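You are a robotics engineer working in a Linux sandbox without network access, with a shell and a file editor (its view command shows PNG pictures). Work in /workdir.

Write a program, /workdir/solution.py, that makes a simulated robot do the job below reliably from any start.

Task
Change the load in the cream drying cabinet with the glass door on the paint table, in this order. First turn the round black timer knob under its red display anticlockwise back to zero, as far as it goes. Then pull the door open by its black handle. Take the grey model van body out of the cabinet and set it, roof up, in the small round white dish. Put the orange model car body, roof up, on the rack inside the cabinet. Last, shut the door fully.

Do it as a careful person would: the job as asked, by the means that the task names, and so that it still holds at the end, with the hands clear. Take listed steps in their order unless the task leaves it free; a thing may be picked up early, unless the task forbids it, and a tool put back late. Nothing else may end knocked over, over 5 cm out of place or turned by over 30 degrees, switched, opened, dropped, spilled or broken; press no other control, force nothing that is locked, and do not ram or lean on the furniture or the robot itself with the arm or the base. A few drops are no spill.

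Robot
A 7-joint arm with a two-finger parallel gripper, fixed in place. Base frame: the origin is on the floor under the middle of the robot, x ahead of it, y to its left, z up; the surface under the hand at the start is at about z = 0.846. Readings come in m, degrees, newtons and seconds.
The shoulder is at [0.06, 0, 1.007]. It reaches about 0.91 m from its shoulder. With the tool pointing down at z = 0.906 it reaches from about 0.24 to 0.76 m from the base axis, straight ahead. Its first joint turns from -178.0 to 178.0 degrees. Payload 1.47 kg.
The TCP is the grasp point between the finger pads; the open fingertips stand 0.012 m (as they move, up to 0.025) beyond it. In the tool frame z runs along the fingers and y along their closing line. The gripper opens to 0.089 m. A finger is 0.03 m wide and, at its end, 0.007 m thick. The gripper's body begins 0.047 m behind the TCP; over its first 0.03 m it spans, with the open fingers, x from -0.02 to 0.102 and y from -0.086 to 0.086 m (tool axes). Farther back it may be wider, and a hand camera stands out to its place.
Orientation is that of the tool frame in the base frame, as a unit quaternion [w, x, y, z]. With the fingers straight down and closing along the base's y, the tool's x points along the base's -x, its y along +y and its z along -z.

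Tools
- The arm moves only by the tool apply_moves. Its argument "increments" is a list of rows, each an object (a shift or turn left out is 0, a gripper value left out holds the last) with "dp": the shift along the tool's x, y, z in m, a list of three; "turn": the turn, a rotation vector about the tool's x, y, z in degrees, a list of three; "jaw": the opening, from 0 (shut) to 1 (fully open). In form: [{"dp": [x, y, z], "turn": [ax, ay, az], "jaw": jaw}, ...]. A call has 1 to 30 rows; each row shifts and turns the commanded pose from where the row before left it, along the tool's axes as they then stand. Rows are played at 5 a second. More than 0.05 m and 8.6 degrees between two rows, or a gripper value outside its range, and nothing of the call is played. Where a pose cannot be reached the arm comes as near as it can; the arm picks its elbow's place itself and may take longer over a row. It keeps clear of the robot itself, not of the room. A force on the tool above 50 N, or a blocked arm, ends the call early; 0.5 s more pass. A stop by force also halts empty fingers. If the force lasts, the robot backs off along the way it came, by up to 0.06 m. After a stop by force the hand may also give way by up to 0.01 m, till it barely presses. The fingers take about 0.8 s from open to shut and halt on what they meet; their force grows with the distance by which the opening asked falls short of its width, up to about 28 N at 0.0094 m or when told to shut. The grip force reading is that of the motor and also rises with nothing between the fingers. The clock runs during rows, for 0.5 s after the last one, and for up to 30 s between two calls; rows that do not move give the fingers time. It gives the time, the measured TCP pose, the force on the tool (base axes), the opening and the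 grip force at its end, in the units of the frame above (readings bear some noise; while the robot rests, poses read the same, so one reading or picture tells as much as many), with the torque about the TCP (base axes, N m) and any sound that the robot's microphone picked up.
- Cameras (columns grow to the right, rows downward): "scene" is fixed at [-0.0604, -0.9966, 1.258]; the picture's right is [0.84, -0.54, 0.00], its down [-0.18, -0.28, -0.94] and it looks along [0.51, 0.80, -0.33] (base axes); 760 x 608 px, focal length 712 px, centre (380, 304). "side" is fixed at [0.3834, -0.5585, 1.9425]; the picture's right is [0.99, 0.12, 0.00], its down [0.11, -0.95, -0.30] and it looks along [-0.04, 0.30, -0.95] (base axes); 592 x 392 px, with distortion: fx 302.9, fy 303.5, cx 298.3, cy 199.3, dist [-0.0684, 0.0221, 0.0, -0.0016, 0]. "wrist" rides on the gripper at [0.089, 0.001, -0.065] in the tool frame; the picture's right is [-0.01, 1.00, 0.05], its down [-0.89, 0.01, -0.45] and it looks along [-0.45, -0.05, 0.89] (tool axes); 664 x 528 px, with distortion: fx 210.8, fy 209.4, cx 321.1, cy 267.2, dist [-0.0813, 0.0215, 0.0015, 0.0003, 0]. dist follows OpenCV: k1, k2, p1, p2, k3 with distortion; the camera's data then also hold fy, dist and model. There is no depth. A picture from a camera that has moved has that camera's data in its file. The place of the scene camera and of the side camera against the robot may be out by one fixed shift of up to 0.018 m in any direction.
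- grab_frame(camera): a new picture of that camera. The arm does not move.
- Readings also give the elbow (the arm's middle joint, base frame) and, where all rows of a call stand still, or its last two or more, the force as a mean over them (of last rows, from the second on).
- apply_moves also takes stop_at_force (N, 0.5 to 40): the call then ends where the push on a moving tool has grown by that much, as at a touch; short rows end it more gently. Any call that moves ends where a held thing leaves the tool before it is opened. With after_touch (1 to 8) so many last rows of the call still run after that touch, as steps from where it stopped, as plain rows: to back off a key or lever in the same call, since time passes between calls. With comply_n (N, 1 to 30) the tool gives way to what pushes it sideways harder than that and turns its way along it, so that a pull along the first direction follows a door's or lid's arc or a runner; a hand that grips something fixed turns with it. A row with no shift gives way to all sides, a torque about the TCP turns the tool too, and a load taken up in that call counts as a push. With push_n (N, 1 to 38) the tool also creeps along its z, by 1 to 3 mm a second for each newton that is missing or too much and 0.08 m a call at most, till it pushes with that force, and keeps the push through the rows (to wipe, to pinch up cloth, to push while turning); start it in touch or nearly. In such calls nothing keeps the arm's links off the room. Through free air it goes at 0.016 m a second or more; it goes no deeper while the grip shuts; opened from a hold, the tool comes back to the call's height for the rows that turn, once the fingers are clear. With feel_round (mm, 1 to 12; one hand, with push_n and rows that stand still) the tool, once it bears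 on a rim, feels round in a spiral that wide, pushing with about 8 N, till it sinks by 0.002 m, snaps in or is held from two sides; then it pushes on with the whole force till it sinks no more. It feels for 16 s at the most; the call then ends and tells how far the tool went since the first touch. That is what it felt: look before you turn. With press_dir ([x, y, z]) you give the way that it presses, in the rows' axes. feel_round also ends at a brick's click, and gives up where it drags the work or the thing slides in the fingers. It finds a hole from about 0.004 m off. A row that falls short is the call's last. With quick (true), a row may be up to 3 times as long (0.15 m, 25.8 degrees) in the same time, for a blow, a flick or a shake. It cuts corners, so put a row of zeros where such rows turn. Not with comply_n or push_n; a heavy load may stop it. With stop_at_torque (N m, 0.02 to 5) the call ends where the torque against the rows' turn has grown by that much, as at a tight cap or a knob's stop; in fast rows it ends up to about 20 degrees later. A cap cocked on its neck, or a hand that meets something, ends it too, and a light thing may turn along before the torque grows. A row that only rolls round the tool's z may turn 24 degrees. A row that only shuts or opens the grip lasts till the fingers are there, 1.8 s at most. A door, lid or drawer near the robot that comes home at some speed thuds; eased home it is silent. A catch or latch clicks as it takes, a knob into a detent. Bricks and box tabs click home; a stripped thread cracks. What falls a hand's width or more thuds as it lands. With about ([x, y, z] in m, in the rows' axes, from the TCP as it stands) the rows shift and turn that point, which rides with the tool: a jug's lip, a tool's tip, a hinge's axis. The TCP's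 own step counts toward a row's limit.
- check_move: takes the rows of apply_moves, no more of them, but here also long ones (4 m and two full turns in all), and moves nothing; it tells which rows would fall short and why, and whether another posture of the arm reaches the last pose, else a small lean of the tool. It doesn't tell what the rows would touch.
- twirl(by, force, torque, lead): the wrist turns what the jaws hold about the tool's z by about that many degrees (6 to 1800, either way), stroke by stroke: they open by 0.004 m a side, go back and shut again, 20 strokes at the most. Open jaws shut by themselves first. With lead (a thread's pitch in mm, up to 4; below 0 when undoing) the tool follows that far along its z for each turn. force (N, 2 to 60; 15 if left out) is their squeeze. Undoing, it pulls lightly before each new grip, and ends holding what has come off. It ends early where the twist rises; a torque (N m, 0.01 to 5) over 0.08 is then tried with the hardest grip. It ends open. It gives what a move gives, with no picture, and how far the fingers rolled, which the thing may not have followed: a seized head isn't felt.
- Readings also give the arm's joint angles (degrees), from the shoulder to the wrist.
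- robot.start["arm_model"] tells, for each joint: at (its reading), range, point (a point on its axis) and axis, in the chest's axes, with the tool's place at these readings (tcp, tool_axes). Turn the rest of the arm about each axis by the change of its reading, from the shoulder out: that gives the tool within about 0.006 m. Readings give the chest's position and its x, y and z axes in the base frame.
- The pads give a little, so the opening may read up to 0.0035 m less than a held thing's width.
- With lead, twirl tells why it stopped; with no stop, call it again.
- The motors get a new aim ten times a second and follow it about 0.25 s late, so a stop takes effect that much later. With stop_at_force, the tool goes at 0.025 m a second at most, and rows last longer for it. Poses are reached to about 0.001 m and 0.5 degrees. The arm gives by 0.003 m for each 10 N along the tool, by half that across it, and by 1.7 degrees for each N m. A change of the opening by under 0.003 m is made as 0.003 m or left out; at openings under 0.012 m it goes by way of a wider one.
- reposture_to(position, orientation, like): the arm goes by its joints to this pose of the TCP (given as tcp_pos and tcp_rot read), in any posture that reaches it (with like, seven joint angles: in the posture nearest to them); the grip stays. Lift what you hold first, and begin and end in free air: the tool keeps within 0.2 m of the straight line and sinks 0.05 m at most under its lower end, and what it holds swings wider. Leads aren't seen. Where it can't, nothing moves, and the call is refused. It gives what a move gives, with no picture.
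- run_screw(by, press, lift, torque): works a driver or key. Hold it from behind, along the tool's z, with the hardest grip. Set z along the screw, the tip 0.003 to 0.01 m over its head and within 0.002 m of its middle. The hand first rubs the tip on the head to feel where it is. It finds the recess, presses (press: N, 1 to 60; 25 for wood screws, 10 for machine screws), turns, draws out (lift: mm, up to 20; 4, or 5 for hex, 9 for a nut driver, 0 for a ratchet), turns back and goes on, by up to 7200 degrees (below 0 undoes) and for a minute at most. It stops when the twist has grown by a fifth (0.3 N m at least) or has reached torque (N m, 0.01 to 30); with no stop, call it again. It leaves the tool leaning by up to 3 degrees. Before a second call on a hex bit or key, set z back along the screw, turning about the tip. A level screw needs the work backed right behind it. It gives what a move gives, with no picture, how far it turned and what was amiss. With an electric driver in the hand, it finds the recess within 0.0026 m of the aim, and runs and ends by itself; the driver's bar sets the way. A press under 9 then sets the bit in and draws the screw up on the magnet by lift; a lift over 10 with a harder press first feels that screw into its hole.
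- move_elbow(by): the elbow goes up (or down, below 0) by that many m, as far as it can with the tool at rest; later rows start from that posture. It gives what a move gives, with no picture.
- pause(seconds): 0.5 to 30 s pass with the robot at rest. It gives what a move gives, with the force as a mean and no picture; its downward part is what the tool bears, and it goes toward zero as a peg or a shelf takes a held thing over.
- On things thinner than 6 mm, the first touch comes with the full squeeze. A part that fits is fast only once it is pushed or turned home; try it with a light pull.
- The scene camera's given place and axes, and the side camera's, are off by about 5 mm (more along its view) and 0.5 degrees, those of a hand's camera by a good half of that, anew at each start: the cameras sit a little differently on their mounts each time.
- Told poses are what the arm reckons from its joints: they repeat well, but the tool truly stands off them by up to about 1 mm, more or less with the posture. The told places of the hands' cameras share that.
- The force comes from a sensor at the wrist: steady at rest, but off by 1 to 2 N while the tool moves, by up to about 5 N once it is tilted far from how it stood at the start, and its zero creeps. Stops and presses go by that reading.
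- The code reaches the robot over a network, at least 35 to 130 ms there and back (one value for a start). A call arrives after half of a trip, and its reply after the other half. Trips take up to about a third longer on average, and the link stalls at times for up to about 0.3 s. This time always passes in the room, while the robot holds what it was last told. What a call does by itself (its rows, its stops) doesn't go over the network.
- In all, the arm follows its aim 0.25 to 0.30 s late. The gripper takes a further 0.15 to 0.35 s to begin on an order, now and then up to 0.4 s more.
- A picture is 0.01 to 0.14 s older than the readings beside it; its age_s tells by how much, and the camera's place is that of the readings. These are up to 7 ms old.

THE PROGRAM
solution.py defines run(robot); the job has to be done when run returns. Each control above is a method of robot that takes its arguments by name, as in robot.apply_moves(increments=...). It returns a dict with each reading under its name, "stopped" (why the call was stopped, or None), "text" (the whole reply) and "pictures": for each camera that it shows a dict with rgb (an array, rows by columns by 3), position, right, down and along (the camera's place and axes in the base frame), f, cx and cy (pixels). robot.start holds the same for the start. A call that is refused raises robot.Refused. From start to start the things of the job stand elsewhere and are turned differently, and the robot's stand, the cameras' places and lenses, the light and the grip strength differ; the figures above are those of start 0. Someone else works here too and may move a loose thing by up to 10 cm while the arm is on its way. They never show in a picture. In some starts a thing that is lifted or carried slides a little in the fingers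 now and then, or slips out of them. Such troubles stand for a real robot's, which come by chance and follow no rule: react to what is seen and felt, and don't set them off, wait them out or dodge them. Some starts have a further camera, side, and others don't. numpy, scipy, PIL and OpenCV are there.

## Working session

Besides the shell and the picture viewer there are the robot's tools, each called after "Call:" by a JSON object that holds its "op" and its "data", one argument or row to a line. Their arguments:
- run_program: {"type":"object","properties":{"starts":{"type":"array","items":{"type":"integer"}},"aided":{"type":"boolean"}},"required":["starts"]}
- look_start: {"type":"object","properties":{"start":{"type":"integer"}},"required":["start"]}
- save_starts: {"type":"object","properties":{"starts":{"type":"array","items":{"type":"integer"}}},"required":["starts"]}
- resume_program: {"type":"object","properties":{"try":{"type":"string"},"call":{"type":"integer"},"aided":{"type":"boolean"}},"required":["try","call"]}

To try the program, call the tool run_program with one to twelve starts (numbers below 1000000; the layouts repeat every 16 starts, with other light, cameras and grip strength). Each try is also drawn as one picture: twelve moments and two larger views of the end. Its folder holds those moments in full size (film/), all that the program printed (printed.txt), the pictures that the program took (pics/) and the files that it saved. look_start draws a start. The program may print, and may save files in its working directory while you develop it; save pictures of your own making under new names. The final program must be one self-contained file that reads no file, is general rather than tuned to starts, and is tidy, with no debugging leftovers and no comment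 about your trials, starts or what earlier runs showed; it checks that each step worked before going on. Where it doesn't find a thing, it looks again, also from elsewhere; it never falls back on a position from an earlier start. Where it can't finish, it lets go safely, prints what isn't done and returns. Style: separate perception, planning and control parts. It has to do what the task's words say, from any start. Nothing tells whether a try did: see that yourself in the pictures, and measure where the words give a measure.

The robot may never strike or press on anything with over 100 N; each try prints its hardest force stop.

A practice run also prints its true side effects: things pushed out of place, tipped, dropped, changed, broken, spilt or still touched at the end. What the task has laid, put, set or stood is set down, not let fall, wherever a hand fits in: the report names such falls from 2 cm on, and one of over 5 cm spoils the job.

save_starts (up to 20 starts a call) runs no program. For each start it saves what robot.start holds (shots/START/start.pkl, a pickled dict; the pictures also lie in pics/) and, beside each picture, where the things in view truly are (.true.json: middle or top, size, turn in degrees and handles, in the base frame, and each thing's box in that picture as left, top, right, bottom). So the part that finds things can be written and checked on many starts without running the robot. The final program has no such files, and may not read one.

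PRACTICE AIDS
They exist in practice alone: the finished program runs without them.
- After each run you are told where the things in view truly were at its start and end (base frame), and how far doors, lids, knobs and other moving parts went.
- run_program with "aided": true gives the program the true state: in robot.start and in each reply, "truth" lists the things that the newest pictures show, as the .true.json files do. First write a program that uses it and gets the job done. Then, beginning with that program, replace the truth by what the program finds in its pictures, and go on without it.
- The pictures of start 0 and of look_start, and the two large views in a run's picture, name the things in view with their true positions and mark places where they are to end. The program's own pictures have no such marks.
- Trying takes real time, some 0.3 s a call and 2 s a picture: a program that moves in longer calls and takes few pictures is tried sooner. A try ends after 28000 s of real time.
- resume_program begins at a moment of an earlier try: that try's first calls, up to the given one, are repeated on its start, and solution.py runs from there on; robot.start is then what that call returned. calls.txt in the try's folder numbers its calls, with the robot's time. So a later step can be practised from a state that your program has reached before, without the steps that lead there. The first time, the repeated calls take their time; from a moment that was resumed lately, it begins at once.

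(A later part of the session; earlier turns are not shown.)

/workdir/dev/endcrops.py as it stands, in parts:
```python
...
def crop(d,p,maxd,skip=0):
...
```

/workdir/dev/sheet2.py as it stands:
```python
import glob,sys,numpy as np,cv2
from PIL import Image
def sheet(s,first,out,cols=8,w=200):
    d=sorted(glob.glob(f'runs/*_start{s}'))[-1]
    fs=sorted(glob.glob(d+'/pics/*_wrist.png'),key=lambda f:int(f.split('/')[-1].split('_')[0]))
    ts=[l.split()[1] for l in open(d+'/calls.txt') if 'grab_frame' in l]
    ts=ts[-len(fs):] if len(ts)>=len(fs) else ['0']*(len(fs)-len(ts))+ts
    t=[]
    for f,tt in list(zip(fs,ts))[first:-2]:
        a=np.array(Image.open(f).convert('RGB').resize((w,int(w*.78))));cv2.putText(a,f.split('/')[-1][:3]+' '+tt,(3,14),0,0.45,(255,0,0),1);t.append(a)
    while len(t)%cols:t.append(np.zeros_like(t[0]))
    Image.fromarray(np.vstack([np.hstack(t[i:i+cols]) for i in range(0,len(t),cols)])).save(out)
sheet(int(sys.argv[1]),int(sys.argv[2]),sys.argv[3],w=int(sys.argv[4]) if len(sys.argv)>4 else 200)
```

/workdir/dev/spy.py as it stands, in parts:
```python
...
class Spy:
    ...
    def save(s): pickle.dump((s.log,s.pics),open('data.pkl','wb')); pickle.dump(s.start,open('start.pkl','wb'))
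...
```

Call:
{"op": "run_program", "data": {
  "starts": [508,509,510,511,512,513,514,515]
}}

```text
start 508: the program ran to its end; ended at 347 s after 166 calls; force stops 0; side effects: none; picture: runs/039_start508/film.png
truly, at the start (base frame, m): drying cabinet timer middle [0.631, -0.153, 0.973], turned to 60.0 degrees (shut 0.0, open 100.0); drying cabinet door middle [0.615, 0.017, 0.978], turned to 12.5 degrees (shut 0.0, open 110.0); primed van body shell middle [0.69, -0.023, 0.941], turned -4.0 degrees; decal dish middle [0.528, -0.359, 0.869], turned -146.0 degrees; wagon body shell middle [0.332, -0.207, 0.863], turned -172.0 degrees; drying cabinet rack top [0.742, 0.003, 0.927], turned -94.0 degrees; bare race car body shell middle [0.429, 0.369, 0.861], turned 16.0 degrees; tank relief valve middle [0.71, 0.332, 0.925], slid to -0.0 (shut 0.0, open 0.008); compressor switch middle [0.741, 0.44, 1.025], turned to -12.0 degrees (shut -12.0, open 12.0); bare coupe body shell middle [0.416, 0.45, 0.862], turned 6.0 degrees; airbrush trigger middle [0.486, 0.577, 0.954], slid to -0.0 (shut 0.0, open 0.004); compressor middle [0.802, 0.41, 0.977], turned -94.0 degrees; air hose middle [0.646, 0.508, 0.866]; airbrush middle [0.486, 0.578, 0.898], turned 176.0 degrees; compressor fan middle [0.81, 0.492, 1.033], turned to 0.0 degrees (shut 0.0, open 360.0)
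truly, at the end (base frame, m): drying cabinet timer middle [0.631, -0.153, 0.973], turned to 0.1 degrees (shut 0.0, open 100.0); drying cabinet door middle [0.643, 0.013, 0.978], turned to 0.0 degrees (shut 0.0, open 110.0); primed van body shell middle [0.528, -0.359, 0.871], turned -43.0 degrees; decal dish middle [0.528, -0.359, 0.869], turned -146.0 degrees; wagon body shell middle [0.743, -0.008, 0.937], turned 175.0 degrees; drying cabinet middle [0.759, -0.038, 0.971], turned -94.0 degrees; drying cabinet start button middle [0.636, -0.171, 0.903], slid to -0.0 (shut 0.0, open 0.002); paint jar middle [0.883, -0.154, 1.3], turned -47.0 degrees; paint jar middle [0.897, -0.05, 1.3], turned -93.0 degrees; paint jar cap middle [0.883, -0.154, 1.324], turned -47.0 degrees; paint jar middle [0.899, -0.103, 1.3], turned -107.0 degrees; paint jar middle [0.885, -0.205, 1.3], turned -102.0 degrees; paint jar cap middle [0.897, -0.05, 1.324], turned -93.0 degrees; drying cabinet plug middle [0.915, -0.18, 1.154], turned -94.0 degrees; paint jar cap middle [0.899, -0.103, 1.324], turned -107.0 degrees; paint jar cap middle [0.885, -0.205, 1.324], turned -102.0 degrees
truly, parts that move: drying cabinet timer turns from 0 (shut) to 100 (open) degrees: 60 at the start, 0.1 to 60 on the way, 0.1 at the end; drying cabinet door turns from 0 (shut) to 110 (open) degrees: 12.5 at the start, -0 to 92.5 on the way, 0 at the end; tank relief valve slides from 0 (shut) to 8 (open) mm: -0 at the start, -0 to -0 on the way, -0 at the end; compressor switch turns from -12 (shut) to 12 (open) degrees: -12 at the start, -12 to -12 on the way, -12 at the end; airbrush trigger slides from 0 (shut) to 4 (open) mm: -0 at the start, -0 to -0 on the way, -0 at the end; compressor fan turns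 from 0 (shut) to 360 (open) degrees: 0 at the start, 0 to 0 on the way, 0 at the end; drying cabinet start button slides from 0 (shut) to 2 (open) mm: -0 at the start, -0 to -0 on the way, -0 at the end; ultrasonic start button slides from 0 (shut) to 2 (open) mm: -0 at the start, -0 to -0 on the way, -0 at the end

start 509: the program ran to its end; ended at 407 s after 188 calls; force stops 0; side effects: none; picture: runs/039_start509/film.png
truly, at the start (base frame, m): drying cabinet timer middle [0.283, -0.604, 0.963], turned to 60.0 degrees (shut 0.0, open 100.0); drying cabinet door middle [0.399, -0.479, 0.968], turned to 11.8 degrees (shut 0.0, open 110.0); primed van body shell middle [0.42, -0.56, 0.931], turned -52.0 degrees; decal dish middle [0.021, -0.554, 0.858], turned -108.0 degrees; wagon body shell middle [0.068, -0.414, 0.852], turned 37.0 degrees; drying cabinet rack top [0.474, -0.581, 0.917], turned -142.0 degrees; drying cabinet start button middle [0.274, -0.62, 0.893], slid to -0.0 (shut 0.0, open 0.002); measuring jug middle [-0.138, -0.718, 0.915], turned -101.0 degrees; drying cabinet middle [0.455, -0.621, 0.96], turned -142.0 degrees; ultrasonic start button middle [0.062, -0.791, 0.888], slid to -0.0 (shut 0.0, open 0.002)
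truly, at the end (base frame, m): drying cabinet timer middle [0.283, -0.604, 0.963], turned to 0.1 degrees (shut 0.0, open 100.0); drying cabinet door middle [0.414, -0.501, 0.968], turned to 0.0 degrees (shut 0.0, open 110.0); primed van body shell middle [0.02, -0.554, 0.861], turned -72.0 degrees; decal dish middle [0.021, -0.554, 0.858], turned -108.0 degrees; wagon body shell middle [0.46, -0.579, 0.926], turned 128.0 degrees; drying cabinet rack top [0.474, -0.581, 0.917], turned -142.0 degrees; drying cabinet start button middle [0.274, -0.62, 0.893], slid to -0.0 (shut 0.0, open 0.002); drying cabinet middle [0.455, -0.621, 0.96], turned -142.0 degrees; drying cabinet cord middle [0.446, -0.815, 0.963]; ultrasonic bath middle [0.159, -0.827, 0.915], turned -142.0 degrees; ultrasonic start button middle [0.062, -0.791, 0.888], slid to -0.0 (shut 0.0, open 0.002); drying cabinet plug middle [0.455, -0.832, 1.143], turned -142.0 degrees; tank relief valve middle [0.695, -0.336, 0.915], slid to -0.0 (shut 0.0, open 0.008)
truly, parts that move: drying cabinet timer turns from 0 (shut) to 100 (open) degrees: 60 at the start, 0.1 to 60.2 on the way, 0.1 at the end; drying cabinet door turns from 0 (shut) to 110 (open) degrees: 11.8 at the start, -0 to 91.7 on the way, 0 at the end; drying cabinet start button slides from 0 (shut) to 2 (open) mm: -0 at the start, -0 to -0 on the way, -0 at the end; ultrasonic start button slides from 0 (shut) to 2 (open) mm: -0 at the start, -0 to -0 on the way, -0 at the end; tank relief valve slides from 0 (shut) to 8 (open) mm: -0 at the start, -0 to -0 on the way, -0 at the end; compressor switch turns from -12 (shut) to 12 (open) degrees: -12 at the start, -12 to -12 on the way, -12 at the end; airbrush trigger slides from 0 (shut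) to 4 (open) mm: -0 at the start, -0 to -0 on the way, -0 at the end; compressor fan turns from 0 (shut) to 360 (open) degrees: 0 at the start, 0 to 0 on the way, 0 at the end

start 510: the program ran to its end; ended at 545 s after 235 calls; force stops 0; side effects: none; picture: runs/039_start510/film.png
truly, at the start (base frame, m): drying cabinet timer middle [0.587, 0.324, 0.98], turned to 60.0 degrees (shut 0.0, open 100.0); drying cabinet door middle [0.452, 0.429, 0.985], turned to 12.2 degrees (shut 0.0, open 110.0); primed van body shell middle [0.531, 0.457, 0.948], turned 43.0 degrees; decal dish middle [0.569, 0.016, 0.875], turned 14.0 degrees; wagon body shell middle [0.315, 0.207, 0.869], turned 170.0 degrees; drying cabinet rack top [0.547, 0.513, 0.934], turned -47.0 degrees; bare race car body shell middle [0.066, 0.529, 0.867], turned 63.0 degrees
truly, at the end (base frame, m): drying cabinet timer middle [0.587, 0.324, 0.98], turned to 0.0 degrees (shut 0.0, open 100.0); drying cabinet door middle [0.472, 0.446, 0.985], turned to 0.0 degrees (shut 0.0, open 110.0); primed van body shell middle [0.57, 0.017, 0.878], turned 43.0 degrees; decal dish middle [0.569, 0.016, 0.875], turned 14.0 degrees; wagon body shell middle [0.553, 0.506, 0.943], turned 43.0 degrees; drying cabinet rack top [0.547, 0.513, 0.934], turned -47.0 degrees; drying cabinet middle [0.589, 0.497, 0.977], turned -47.0 degrees; drying cabinet start button middle [0.603, 0.316, 0.91], slid to -0.0 (shut 0.0, open 0.002); paint jar middle [0.758, 0.513, 1.307], turned -71.0 degrees; paint jar cap middle [0.758, 0.513, 1.33], turned -71.0 degrees; paint jar middle [0.693, 0.593, 1.307], turned -35.0 degrees; paint jar middle [0.733, 0.558, 1.307], turned -25.0 degrees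; paint jar middle [0.651, 0.624, 1.307], turned -71.0 degrees; drying cabinet plug middle [0.799, 0.515, 1.16], turned -47.0 degrees; paint jar middle [0.8, 0.481, 1.307], turned -23.0 degrees; paint jar cap middle [0.693, 0.593, 1.33], turned -35.0 degrees
truly, parts that move: drying cabinet timer turns from 0 (shut) to 100 (open) degrees: 60 at the start, -0 to 60 on the way, 0 at the end; drying cabinet door turns from 0 (shut) to 110 (open) degrees: 12.2 at the start, -0 to 91.8 on the way, 0 at the end; drying cabinet start button slides from 0 (shut) to 2 (open) mm: -0 at the start, -0 to -0 on the way, -0 at the end; tank relief valve slides from 0 (shut) to 8 (open) mm: -0 at the start, -0 to -0 on the way, -0 at the end; ultrasonic start button slides from 0 (shut) to 2 (open) mm: -0 at the start, -0 to -0 on the way, -0 at the end; compressor switch turns from -12 (shut) to 12 (open) degrees: -12 at the start, -12 to -12 on the way, -12 at the end; compressor fan turns from 0 (shut) to 360 (open) degrees: 0 at the start, 0 to 0 on the way, 0 at the end

start 511: the program ran to its end; ended at 418 s after 194 calls; force stops 0; side effects: none; picture: runs/039_start511/film.png
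truly, at the start (base frame, m): drying cabinet timer middle [0.545, 0.372, 0.974], turned to 60.0 degrees (shut 0.0, open 100.0); drying cabinet door middle [0.397, 0.463, 0.979], turned to 16.2 degrees (shut 0.0, open 110.0); primed van body shell middle [0.482, 0.501, 0.942], turned 46.0 degrees; decal dish middle [0.482, 0.265, 0.869], turned 72.0 degrees; wagon body shell middle [0.344, 0.142, 0.863], turned 176.0 degrees; drying cabinet rack top [0.495, 0.558, 0.928], turned -44.0 degrees; bare race car body shell middle [0.014, 0.547, 0.861], turned 66.0 degrees; bare coupe body shell middle [-0.067, 0.597, 0.863], turned 72.0 degrees
truly, at the end (base frame, m): drying cabinet timer middle [0.545, 0.372, 0.974], turned to 0.0 degrees (shut 0.0, open 100.0); drying cabinet door middle [0.424, 0.487, 0.979], turned to 0.0 degrees (shut 0.0, open 110.0); primed van body shell middle [0.483, 0.265, 0.872], turned -33.0 degrees; decal dish middle [0.482, 0.265, 0.869], turned 72.0 degrees; wagon body shell middle [0.502, 0.551, 0.937], turned 46.0 degrees; drying cabinet middle [0.537, 0.545, 0.971], turned -44.0 degrees; drying cabinet start button middle [0.562, 0.365, 0.904], slid to -0.0 (shut 0.0, open 0.002); paint jar middle [0.671, 0.608, 1.301], turned -56.0 degrees; paint jar middle [0.632, 0.641, 1.301], turned -53.0 degrees; paint jar cap middle [0.671, 0.608, 1.324], turned -56.0 degrees; paint jar middle [0.713, 0.578, 1.301], turned -9.0 degrees; paint jar cap middle [0.632, 0.641, 1.324], turned -53.0 degrees; drying cabinet plug middle [0.746, 0.575, 1.154], turned -44.0 degrees; paint jar middle [0.749, 0.539, 1.301], turned -70.0 degrees; paint jar cap middle [0.713, 0.578, 1.324], turned -9.0 degrees; paint jar cap middle [0.749, 0.539, 1.324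], turned -70.0 degrees
truly, parts that move: drying cabinet timer turns from 0 (shut) to 100 (open) degrees: 60 at the start, -0 to 60 on the way, 0 at the end; drying cabinet door turns from 0 (shut) to 110 (open) degrees: 16.2 at the start, -0 to 92.2 on the way, 0 at the end; drying cabinet start button slides from 0 (shut) to 2 (open) mm: -0 at the start, -0 to -0 on the way, -0 at the end; tank relief valve slides from 0 (shut) to 8 (open) mm: -0 at the start, -0 to -0 on the way, -0 at the end; ultrasonic start button slides from 0 (shut) to 2 (open) mm: -0 at the start, -0 to -0 on the way, -0 at the end; airbrush trigger slides from 0 (shut) to 4 (open) mm: -0 at the start, -0 to -0 on the way, -0 at the end; compressor switch turns from -12 (shut) to 12 (open) degrees: -12 at the start, -12 to -12 on the way, -12 at the end; compressor fan turns from 0 (shut) to 360 (open) degrees: 0 at the start, 0 to 0 on the way, 0 at the end

start 512: the program ran to its end; ended at 485 s after 218 calls; force stops 0; side effects: none; picture: runs/039_start512/film.png
truly, at the start (base frame, m): drying cabinet timer middle [0.619, -0.307, 0.966], turned to 60.0 degrees (shut 0.0, open 100.0); drying cabinet door middle [0.602, -0.14, 0.971], turned to 0.0 degrees (shut 0.0, open 110.0); primed van body shell middle [0.654, -0.167, 0.934], turned 6.0 degrees; decal dish middle [0.555, -0.585, 0.862], turned 96.0 degrees; wagon body shell middle [0.356, -0.593, 0.856], turned 28.0 degrees; bare race car body shell middle [0.329, 0.172, 0.854], turned 26.0 degrees; tank relief valve middle [0.612, 0.185, 0.918], slid to -0.0 (shut 0.0, open 0.008); compressor switch middle [0.624, 0.297, 1.018], turned to -12.0 degrees (shut -12.0, open 12.0); bare coupe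 body shell middle [0.301, 0.25, 0.855], turned 16.0 degrees; airbrush trigger middle [0.348, 0.387, 0.947], slid to -0.0 (shut 0.0, open 0.004); compressor middle [0.689, 0.278, 0.97], turned -84.0 degrees; compressor fan middle [0.682, 0.36, 1.026], turned to 0.0 degrees (shut 0.0, open 360.0)
truly, at the end (base frame, m): drying cabinet timer middle [0.619, -0.307, 0.966], turned to 0.0 degrees (shut 0.0, open 100.0); drying cabinet door middle [0.602, -0.14, 0.971], turned to 0.0 degrees (shut 0.0, open 110.0); primed van body shell middle [0.556, -0.586, 0.864], turned -34.0 degrees; decal dish middle [0.555, -0.585, 0.862], turned 96.0 degrees; wagon body shell middle [0.702, -0.142, 0.93], turned 6.0 degrees; drying cabinet middle [0.725, -0.17, 0.964], turned -84.0 degrees; drying cabinet start button middle [0.627, -0.323, 0.896], slid to -0.0 (shut 0.0, open 0.002); paint jar middle [0.871, -0.21, 1.293], turned -81.0 degrees; paint jar middle [0.855, -0.106, 1.293], turned -83.0 degrees; paint jar middle [0.871, -0.157, 1.293], turned -38.0 degrees; paint jar middle [0.878, -0.261, 1.293], turned -66.0 degrees; paint jar cap middle [0.871, -0.21, 1.316], turned -81.0 degrees; paint jar middle [0.872, -0.314, 1.293], turned -79.0 degrees; drying cabinet plug middle [0.903, -0.283, 1.147], turned -84.0 degrees; paint jar cap middle [0.855, -0.106, 1.316], turned -83.0 degrees; paint jar cap middle [0.871, -0.157, 1.316], turned -38.0 degrees
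truly, parts that move: drying cabinet timer turns from 0 (shut) to 100 (open) degrees: 60 at the start, -0 to 60 on the way, 0 at the end; drying cabinet door turns from 0 (shut) to 110 (open) degrees: 0 at the start, 0 to 92.3 on the way, 0 at the end; tank relief valve slides from 0 (shut) to 8 (open) mm: -0 at the start, -0 to -0 on the way, -0 at the end; compressor switch turns from -12 (shut) to 12 (open) degrees: -12 at the start, -12 to -12 on the way, -12 at the end; airbrush trigger slides from 0 (shut) to 4 (open) mm: -0 at the start, -0 to -0 on the way, -0 at the end; compressor fan turns from 0 (shut) to 360 (open) degrees: 0 at the start, 0 to 0 on the way, 0 at the end; drying cabinet start button slides from 0 (shut) to 2 (open) mm: -0 at the start, -0 to -0 on the way, -0 at the end; ultrasonic start button slides from 0 (shut) to 2 (open) mm: -0 at the start, -0 to -0 on the way, -0 at the end
The car has slipped out of the fingers; looking for it.

start 513: the program ran to its end; ended at 418 s after 199 calls; force stops 0; side effects: none; picture: runs/039_start513/film.png
truly, at the start (base frame, m): drying cabinet timer middle [0.655, -0.033, 0.975], turned to 60.0 degrees (shut 0.0, open 100.0); drying cabinet door middle [0.618, 0.133, 0.98], turned to 11.3 degrees (shut 0.0, open 110.0); primed van body shell middle [0.695, 0.105, 0.943], turned 4.0 degrees; decal dish middle [0.54, -0.302, 0.871], turned 177.0 degrees; wagon body shell middle [0.398, -0.045, 0.865], turned 155.0 degrees; drying cabinet rack top [0.742, 0.138, 0.929], turned -86.0 degrees; drying cabinet start button middle [0.663, -0.05, 0.905], slid to -0.0 (shut 0.0, open 0.002); drying cabinet middle [0.765, 0.1, 0.973], turned -86.0 degrees
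truly, at the end (base frame, m): drying cabinet timer middle [0.655, -0.033, 0.975], turned to 0.0 degrees (shut 0.0, open 100.0); drying cabinet door middle [0.643, 0.133, 0.98], turned to 0.0 degrees (shut 0.0, open 110.0); primed van body shell middle [0.54, -0.302, 0.873], turned 3.0 degrees; decal dish middle [0.54, -0.302, 0.871], turned 177.0 degrees; wagon body shell middle [0.743, 0.128, 0.939], turned 4.0 degrees; drying cabinet rack top [0.742, 0.138, 0.929], turned -86.0 degrees; drying cabinet middle [0.765, 0.1, 0.973], turned -86.0 degrees; drying cabinet start button middle [0.663, -0.05, 0.905], slid to -0.0 (shut 0.0, open 0.002); paint jar middle [0.906, 0.003, 1.302], turned -67.0 degrees; paint jar cap middle [0.906, 0.003, 1.326], turned -67.0 degrees; paint jar middle [0.908, 0.108, 1.302], turned -74.0 degrees; paint jar middle [0.914, -0.047, 1.302], turned -94.0 degrees; drying cabinet plug middle [0.94, -0.018, 1.156], turned -86.0 degrees; paint jar middle [0.921, 0.058, 1.302], turned -70.0 degrees; paint jar cap middle [0.908, 0.108, 1.326], turned -74.0 degrees; paint jar cap middle [0.914, -0.047, 1.326], turned -94.0 degrees
truly, parts that move: drying cabinet timer turns from 0 (shut) to 100 (open) degrees: 60 at the start, -0 to 60 on the way, 0 at the end; drying cabinet door turns from 0 (shut) to 110 (open) degrees: 11.3 at the start, -0 to 92.1 on the way, 0 at the end; drying cabinet start button slides from 0 (shut) to 2 (open) mm: -0 at the start, -0 to -0 on the way, -0 at the end; tank relief valve slides from 0 (shut) to 8 (open) mm: -0 at the start, -0 to -0 on the way, -0 at the end; ultrasonic start button slides from 0 (shut) to 2 (open) mm: -0 at the start, -0 to -0 on the way, -0 at the end; compressor switch turns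 from -12 (shut) to 12 (open) degrees: -12 at the start, -12 to -12 on the way, -12 at the end; airbrush trigger slides from 0 (shut) to 4 (open) mm: -0 at the start, -0 to -0 on the way, -0 at the end; compressor fan turns from 0 (shut) to 360 (open) degrees: 0 at the start, 0 to 0 on the way, 0 at the end
The car has slipped out of the fingers; looking for it.

start 514: the program ran to its end; ended at 363 s after 177 calls; force stops 0; side effects: none; picture: runs/039_start514/film.png
truly, at the start (base frame, m): drying cabinet timer middle [0.394, -0.51, 0.979], turned to 60.0 degrees (shut 0.0, open 100.0); drying cabinet door middle [0.485, -0.357, 0.984], turned to 19.3 degrees (shut 0.0, open 110.0); primed van body shell middle [0.524, -0.448, 0.947], turned -45.0 degrees; decal dish middle [0.063, -0.511, 0.874], turned -43.0 degrees; wagon body shell middle [0.337, -0.337, 0.868], turned 109.0 degrees; drying cabinet rack top [0.581, -0.462, 0.933], turned -135.0 degrees; drying cabinet start button middle [0.387, -0.526, 0.909], slid to -0.0 (shut 0.0, open 0.002); measuring jug middle [-0.054, -0.71, 0.931], turned -155.0 degrees; ultrasonic start button middle [0.198, -0.724, 0.904], slid to -0.0 (shut 0.0, open 0.002)
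truly, at the end (base frame, m): drying cabinet timer middle [0.394, -0.51, 0.979], turned to 0.0 degrees (shut 0.0, open 100.0); drying cabinet door middle [0.511, -0.39, 0.984], turned to 0.0 degrees (shut 0.0, open 110.0); primed van body shell middle [0.064, -0.513, 0.877], turned -84.0 degrees; decal dish middle [0.063, -0.511, 0.874], turned -43.0 degrees; wagon body shell middle [0.576, -0.47, 0.942], turned 135.0 degrees; drying cabinet rack top [0.581, -0.462, 0.933], turned -135.0 degrees; drying cabinet middle [0.567, -0.505, 0.976], turned -135.0 degrees; drying cabinet start button middle [0.387, -0.526, 0.909], slid to -0.0 (shut 0.0, open 0.002); paint jar middle [0.59, -0.672, 1.306], turned -158.0 degrees; paint jar cap middle [0.59, -0.672, 1.329], turned -158.0 degrees; paint jar middle [0.55, -0.711, 1.306], turned -118.0 degrees; paint jar middle [0.634, -0.645, 1.306], turned -159.0 degrees; drying cabinet plug middle [0.593, -0.714, 1.159], turned -135.0 degrees; paint jar cap middle [0.55, -0.711, 1.329], turned -118.0 degrees; paint jar middle [0.672, -0.61, 1.306], turned -157.0 degrees; paint jar cap middle [0.634, -0.645, 1.329], turned -159.0 degrees
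truly, parts that move: drying cabinet timer turns from 0 (shut) to 100 (open) degrees: 60 at the start, -0 to 60 on the way, 0 at the end; drying cabinet door turns from 0 (shut) to 110 (open) degrees: 19.3 at the start, -0 to 91.8 on the way, 0 at the end; drying cabinet start button slides from 0 (shut) to 2 (open) mm: -0 at the start, -0 to -0 on the way, -0 at the end; ultrasonic start button slides from 0 (shut) to 2 (open) mm: -0 at the start, -0 to -0 on the way, -0 at the end; tank relief valve slides from 0 (shut) to 8 (open) mm: -0 at the start, -0 to -0 on the way, -0 at the end; airbrush trigger slides from 0 (shut) to 4 (open) mm: -0 at the start, -0 to -0 on the way, -0 at the end; compressor switch turns from -12 (shut) to 12 (open) degrees: -12 at the start, -12 to -12 on the way, -12 at the end

start 515: the program ran to its end; ended at 363 s after 163 calls; force stops 0; side effects: none; picture: runs/039_start515/film.png
truly, at the start (base frame, m): drying cabinet timer middle [0.655, 0.195, 0.961], turned to 60.0 degrees (shut 0.0, open 100.0); drying cabinet door middle [0.521, 0.301, 0.966], turned to 12.4 degrees (shut 0.0, open 110.0); primed van body shell middle [0.601, 0.328, 0.928], turned 42.0 degrees; decal dish middle [0.626, -0.171, 0.856], turned -142.0 degrees; wagon body shell middle [0.392, 0.138, 0.85], turned 122.0 degrees; drying cabinet rack top [0.618, 0.384, 0.915], turned -48.0 degrees
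truly, at the end (base frame, m): drying cabinet timer middle [0.655, 0.195, 0.961], turned to 0.0 degrees (shut 0.0, open 100.0); drying cabinet door middle [0.543, 0.319, 0.966], turned to 0.0 degrees (shut 0.0, open 110.0); primed van body shell middle [0.625, -0.171, 0.858], turned 2.0 degrees; decal dish middle [0.626, -0.171, 0.856], turned -142.0 degrees; wagon body shell middle [0.563, 0.418, 0.924], turned 43.0 degrees; drying cabinet rack top [0.618, 0.384, 0.915], turned -48.0 degrees; drying cabinet middle [0.66, 0.367, 0.958], turned -48.0 degrees; drying cabinet start button middle [0.671, 0.187, 0.891], slid to -0.0 (shut 0.0, open 0.002); paint jar middle [0.793, 0.418, 1.288], turned -64.0 degrees; paint jar cap middle [0.793, 0.418, 1.311], turned -64.0 degrees; paint jar middle [0.868, 0.343, 1.288], turned -56.0 degrees; drying cabinet plug middle [0.87, 0.382, 1.141], turned -48.0 degrees; paint jar middle [0.843, 0.389, 1.288], turned -37.0 degrees; paint jar middle [0.774, 0.466, 1.288], turned -44.0 degrees; paint jar cap middle [0.868, 0.343, 1.311], turned -56.0 degrees; paint jar cap middle [0.843, 0.389, 1.311], turned -37.0 degrees
truly, parts that move: drying cabinet timer turns from 0 (shut) to 100 (open) degrees: 60 at the start, 0 to 60 on the way, 0 at the end; drying cabinet door turns from 0 (shut) to 110 (open) degrees: 12.4 at the start, -0 to 92.2 on the way, 0 at the end; drying cabinet start button slides from 0 (shut) to 2 (open) mm: -0 at the start, -0 to -0 on the way, -0 at the end; tank relief valve slides from 0 (shut) to 8 (open) mm: -0 at the start, -0 to -0 on the way, -0 at the end; ultrasonic start button slides from 0 (shut) to 2 (open) mm: -0 at the start, -0 to -0 on the way, -0 at the end; compressor switch turns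 from -12 (shut) to 12 (open) degrees: -12 at the start, -12 to -12 on the way, -12 at the end
```

```bash
cd /workdir
python - <<'EOF'
import sys,glob,numpy as np,cv2; sys.path.insert(0,'dev')
from endcrops import crop
from PIL import Image
END={500:((0.431,-0.389,0.872),(0.744,-0.028,0.938)),501:((0.085,-0.637,0.863),(0.56,-0.526,0.928)),
502:((0.227,-0.565,0.862),(0.574,-0.5,0.928)),503:((0.507,-0.389,0.873),(0.754,-0.038,0.939)),
504:((0.599,0.17,0.862),(0.422,0.578,0.928)),505:((0.533,-0.373,0.865),(0.759,0.023,0.931)),
506:((0.516,-0.393,0.86),(0.726,0.069,0.925)),507:((0.575,0.13,0.863),(0.541,0.53,0.929)),
508:((0.528,-0.359,0.871),(0.743,-0.008,0.937)),509:((0.02,-0.554,0.861),(0.46,-0.579,0.926)),
510:((0.57,0.017,0.878),(0.553,0.506,0.943)),511:((0.483,0.265,0.872),(0.502,0.551,0.937)),
512:((0.556,-0.586,0.864),(0.702,-0.142,0.93)),513:((0.54,-0.302,0.873),(0.743,0.128,0.939)),
514:((0.064,-0.513,0.877),(0.576,-0.47,0.942)),515:((0.625,-0.171,0.858),(0.563,0.418,0.924))}
t=[]
for s,(v,c) in END.items():
    d=sorted(glob.glob(f'runs/*_start{s}'))[-1]
    a=np.hstack([crop(d,v,0.42),crop(d,c,0.36,2)]); cv2.putText(a,str(s),(3,18),0,0.6,(255,0,0),2); t.append(a)
Image.fromarray(np.vstack([np.hstack(t[i:i+4]) for i in range(0,len(t),4)])).save('view/ends2.png')
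EOF
python dev/sheet2.py 515 12 view/s515.png; python dev/sheet2.py 510 12 view/s510.png;  for s in runs/038_* runs/039_*; do echo -n "${s:14}:$(grep -c grab_frame $s/calls.txt) "; done
```

```text
500:34 501:34 502:34 503:34 504:34 505:34 506:41 507:34 508:34 509:38 510:45 511:37 512:42 513:38 514:34 515:33 
```

View /workdir/view/ends2.png

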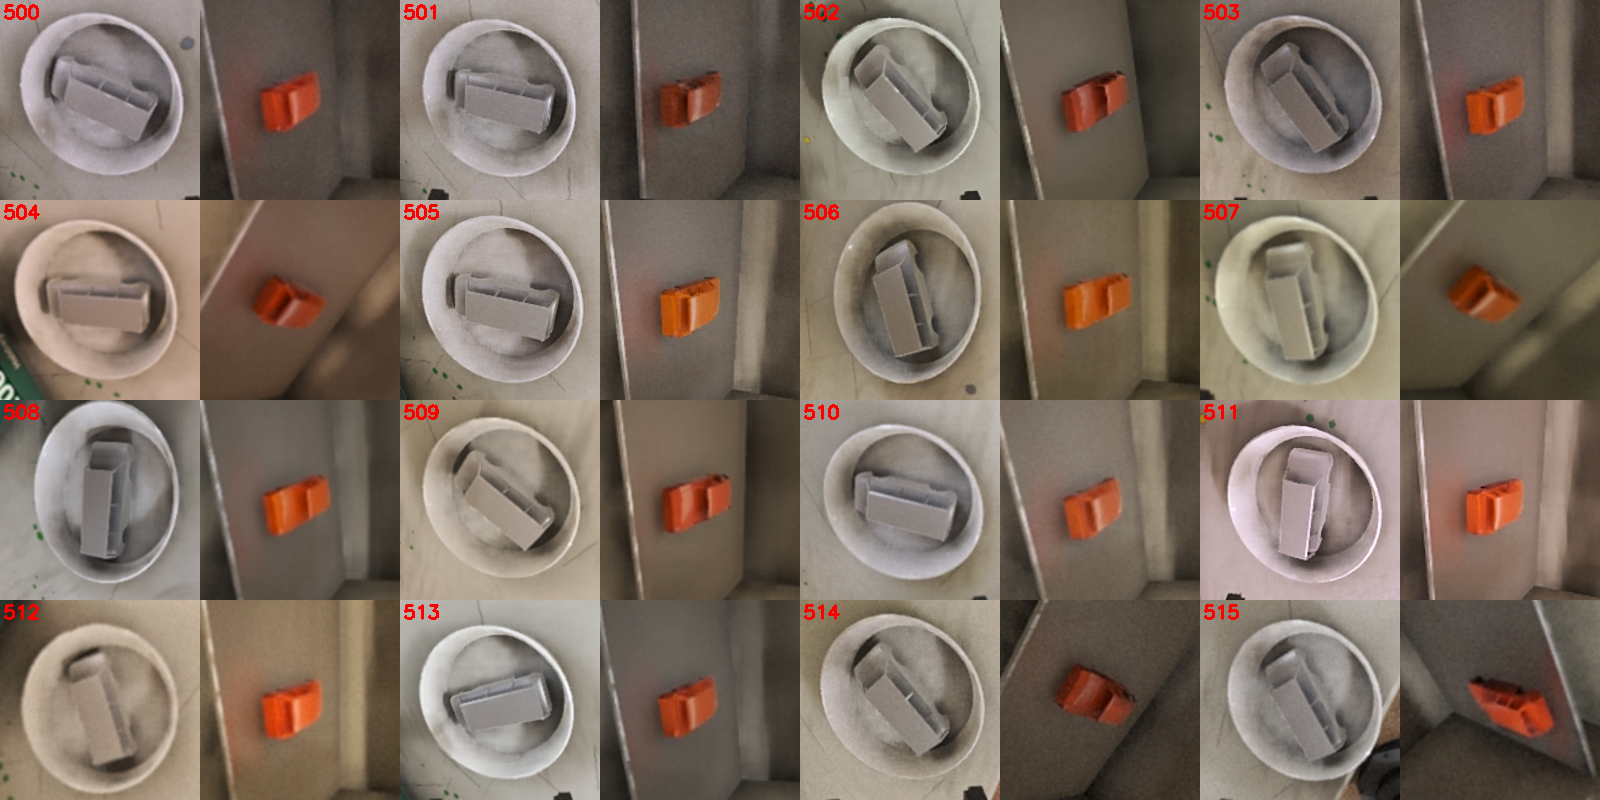

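View /workdir/view/s515.png

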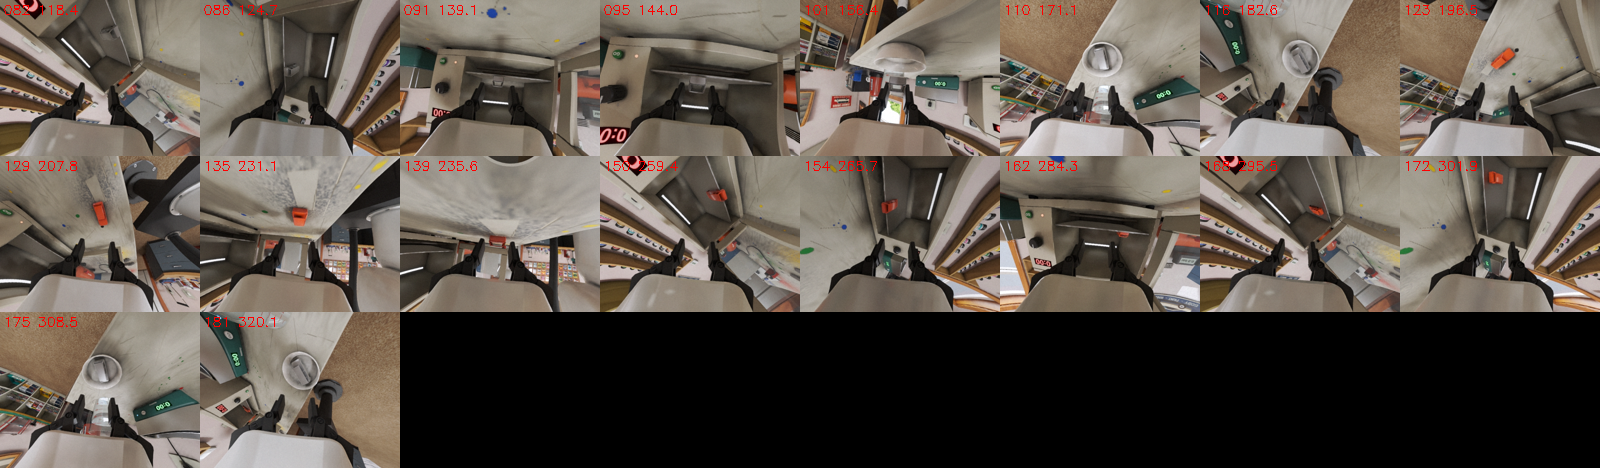

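View /workdir/view/s510.png

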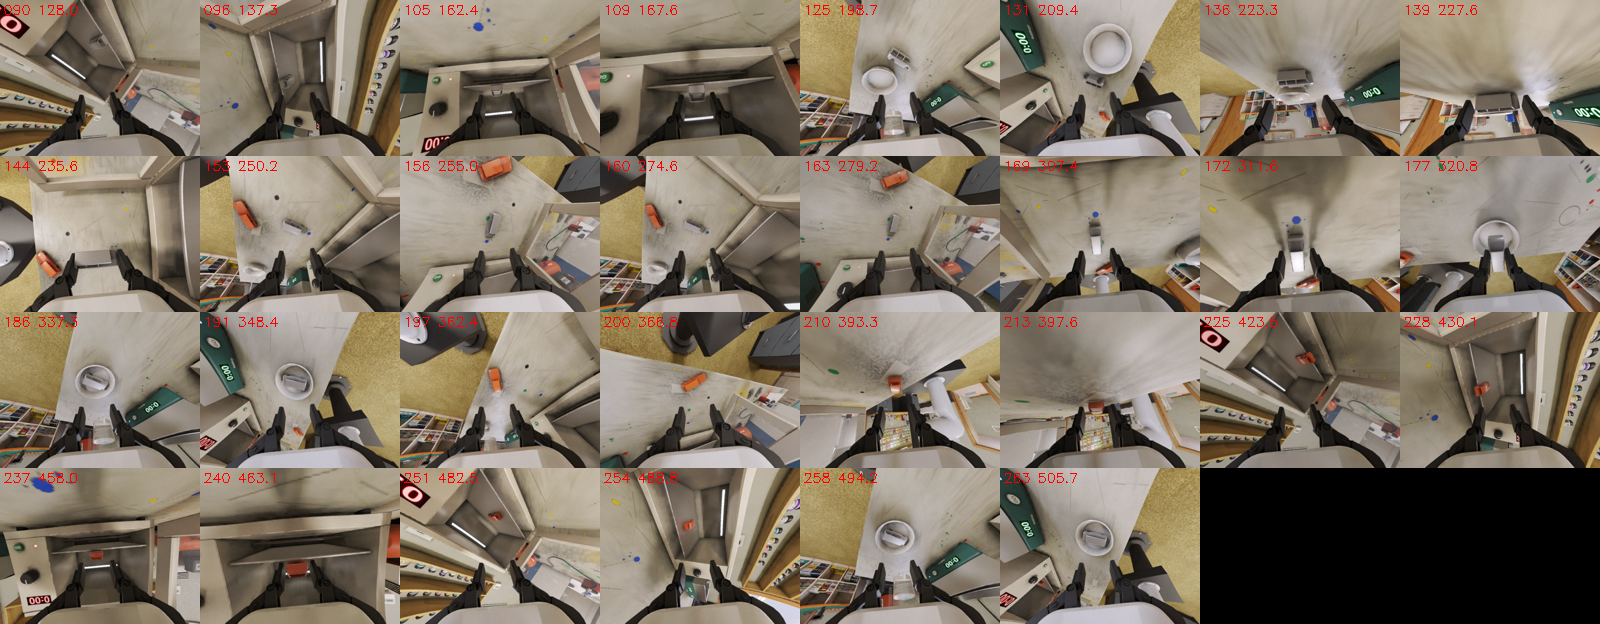

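```bash
cd /workdir && awk '$2>160 && $2<200' runs/039_start510/calls.txt | tr '\n' ';'; cat > solution.py <<'EOF'
def run(robot):
    s=robot.start
    print({k:s[k] for k in ('t','stopped','tcp_pos','contact_force','grip_width','finger_force','joint angles') if k in s}, s.get('heard')); print(s['text'][:500])
EOF
```

```text
78 161.3 s apply_moves;79 162.4 s pause;80 162.4 s grab_frame;81 166.5 s apply_moves;82 167.5 s pause;83 167.6 s grab_frame;84 169.7 s apply_moves;85 176.3 s apply_moves;86 177.3 s apply_moves;87 178.4 s pause;88 180.7 s apply_moves;89 187.3 s apply_moves;90 190.0 s apply_moves;91 191.5 s apply_moves;92 193.1 s apply_moves;93 194.8 s apply_moves;94 197.6 s apply_moves;95 198.7 s pause;96 198.7 s grab_frame;
```

Call:
{"op": "resume_program", "data": {
  "try": "039_start510",
  "call": 86
}}

```text
start 510: the program ran to its end; ended at 174 s after 0 calls; force stops 0; side effects: primed is still touched; picture: runs/040_start510/film.png
truly, at the start (base frame, m): drying cabinet timer middle [0.587, 0.324, 0.98], turned to 60.0 degrees (shut 0.0, open 100.0); drying cabinet door middle [0.452, 0.429, 0.985], turned to 12.2 degrees (shut 0.0, open 110.0); primed van body shell middle [0.531, 0.457, 0.948], turned 43.0 degrees; decal dish middle [0.569, 0.016, 0.875], turned 14.0 degrees; wagon body shell middle [0.315, 0.207, 0.869], turned 170.0 degrees; drying cabinet rack top [0.547, 0.513, 0.934], turned -47.0 degrees; bare race car body shell middle [0.066, 0.529, 0.867], turned 63.0 degrees
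truly, at the end (base frame, m): drying cabinet timer middle [0.587, 0.324, 0.98], turned to 0.0 degrees (shut 0.0, open 100.0); drying cabinet door middle [0.289, 0.446, 0.985], turned to 91.7 degrees (shut 0.0, open 110.0); primed van body shell middle [0.549, 0.077, 0.93], turned 43.0 degrees; decal dish middle [0.569, 0.016, 0.875], turned 14.0 degrees; wagon body shell middle [0.315, 0.207, 0.869], turned 170.0 degrees; drying cabinet rack top [0.547, 0.513, 0.934], turned -47.0 degrees; drying cabinet start button middle [0.603, 0.316, 0.91], slid to -0.0 (shut 0.0, open 0.002); ultrasonic start button middle [0.793, 0.12, 0.905], slid to -0.0 (shut 0.0, open 0.002); ultrasonic bath middle [0.82, 0.22, 0.932], turned -47.0 degrees; measuring jug middle [0.852, -0.063, 0.932], turned -70.0 degrees; drying cabinet middle [0.589, 0.497, 0.977], turned -47.0 degrees
truly, parts that move: drying cabinet timer turns from 0 (shut) to 100 (open) degrees: 60 at the start, -0 to 60 on the way, 0 at the end; drying cabinet door turns from 0 (shut) to 110 (open) degrees: 12.2 at the start, 12.2 to 91.7 on the way, 91.7 at the end; drying cabinet start button slides from 0 (shut) to 2 (open) mm: -0 at the start, -0 to -0 on the way, -0 at the end; tank relief valve slides from 0 (shut) to 8 (open) mm: -0 at the start, -0 to -0 on the way, -0 at the end; ultrasonic start button slides from 0 (shut) to 2 (open) mm: -0 at the start, -0 to -0 on the way, -0 at the end; airbrush trigger slides from 0 (shut) to 4 (open) mm: -0 at the start, -0 to -0 on the way, -0 at the end; compressor switch turns from -12 (shut) to 12 (open) degrees: -12 at the start, -12 to -12 on the way, -12 at the end; compressor fan turns from 0 (shut) to 360 (open) degrees: 0 at the start, 0 to 0 on the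 way, 0 at the end
{'t': 173.6, 'stopped': None, 'tcp_pos': [0.5277, 0.0573, 0.9551], 'contact_force': [0.0, -0.5, -0.1], 'grip_width': 0.0299, 'finger_force': 27.7, 'joint angles': [-96.1, 101.7, 102.5, 143.9, -90.5, 58.3, -175.5]} None
t: 173.6
tcp_pos: [0.5277, 0.0573, 0.9551]
tcp_rot: [0.383, -0.334, 0.848, 0.15]
contact_force: [0.0, -0.5, -0.1]
ft_torque: [0.01, 0.01, 0.06]
grip_width: 0.0299
finger_force: 27.7
joint angles: [-96.1, 101.7, 102.5, 143.9, -90.5, 58.3, -175.5]
elbow: [0.0799, -0.2931, 0.9589]
out of reach, approached as far as the arm can: row 2 (row 2: joint 7 at its end (1 is at the shoulder); short by 0.005 m and 0.0 degrees)
joints allow a turn about the tool's z of: [350.0, 0.0]
chest position: [0.0002, 0
```

```bash
cd /workdir && cp dev/solution_final_038.py solution.py; ls runs/039_start510/film; grep -h -A3 "held thing left" runs/0{17,18,36}*/calls.log | sed 's/q \[[^]]*\]//; s/T \[[^]]*\]//' | cut -c1-130
```

```text
00_0s.png
01_19s.png
02_43s.png
03_67s.png
04_94s.png
05_121s.png
06_168s.png
07_208s.png
08_274s.png
09_355s.png
10_443s.png
11_545s.png
  #76 apply 138.7 [0.5229, -0.1805, 0.9669]  F [1.7, 0.3, 0.7]  w 0.0 21.5 stopped in row 9: the held thing left the tool; the com
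  #77 pause 139.8 [0.5229, -0.1806, 0.9668]  F [1.6, 0.2, 0.6]  w 0.0 21.9  {'mean force': [1.54, 0.17, 0.64]} 
  #78 apply 141.7 [0.523, -0.1806, 0.9668]  F [1.5, 0.1, 0.7]  w 0.0318 0.0  {'mean force': [1.55, 0.19, 0.64]} 
  #79 apply 143.3 [0.5226, -0.1799, 1.0173]  F [1.4, 0.5, 0.4]  w 0.0318 0.1   
--
  #122 apply 240.4 [0.3764, 0.1879, 0.9281]  F [0.6, -1.1, 0.6]  w 0.0 21.2 stopped in row 6: the held thing left the tool; the co
  #123 pause 241.6 [0.3766, 0.1878, 0.9281]  F [0.7, -0.8, 0.6]  w 0.0 20.6  {'mean force': [0.65, -0.89, 0.64]} 
  #124 apply 243.4 [0.3766, 0.1878, 0.928]  F [0.6, -0.9, 0.6]  w 0.0319 0.0  {'mean force': [0.65, -0.9, 0.63]} 
  #125 apply 245.1 [0.3765, 0.1877, 0.9783]  F [0.7, -1.0, 0.5]  w 0.0319 0.1   
--
  #80 apply 143.0 [0.4365, 0.367, 0.9807]  F [-0.5, -0.3, 2.1]  w 0.0 22.8 stopped in row 9: the held thing left the tool; the com
  #81 pause 144.0 [0.4366, 0.367, 0.9808]  F [-0.4, -0.6, 2.0]  w 0.0 22.9  {'mean force': [-0.5, -0.42, 2.0]} 
  #82 apply 145.7 [0.4366, 0.367, 0.9808]  F [-0.5, -0.4, 1.9]  w 0.0319 0.1  {'mean force': [-0.45, -0.48, 1.99]} 
  #83 apply 147.3 [0.4362, 0.3672, 1.0306]  F [-0.3, -0.6, 1.8]  w 0.0319 0.0   
--
  #95 apply 181.8 [0.547, -0.0006, 0.9496]  F [0.1, -0.4, -0.3]  w 0.0 22.5 stopped in row 18: the held thing left the tool; the c
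  #96 pause 182.8 [0.5471, -0.0007, 0.9496]  F [0.0, -0.3, -0.1]  w 0.0 22.5  {'mean force': [0.0, -0.25, -0.23]} 
  #97 apply 184.6 [0.5471, -0.0007, 0.9496]  F [0.0, -0.3, -0.1]  w 0.0319 0.1  {'mean force': [-0.02, -0.24, -0.22]} 
  #98 apply 186.2 [0.5469, -0.0006, 0.9996]  F [0.2, -0.5, 0.4]  w 0.0319 0.0   
--
  #145 apply 315.5 [0.4354, -0.0474, 0.9392]  F [0.0, 0.1, -0.5]  w 0.0 22.8 stopped in row 6: the held thing left the tool; the c
  #146 pause 316.6 [0.4353, -0.0475, 0.939]  F [-0.2, -0.5, -0.3]  w 0.0 22.6  {'mean force': [-0.13, -0.63, -0.32]} 
  #147 apply 318.4 [0.4353, -0.0475, 0.939]  F [0.0, -0.5, -0.3]  w 0.0319 0.0  {'mean force': [-0.11, -0.62, -0.32]} 
  #148 apply 320.0 [0.4357, -0.0476, 0.9894]  F [-0.3, -0.3, -0.3]  w 0.0319 0.1   
```

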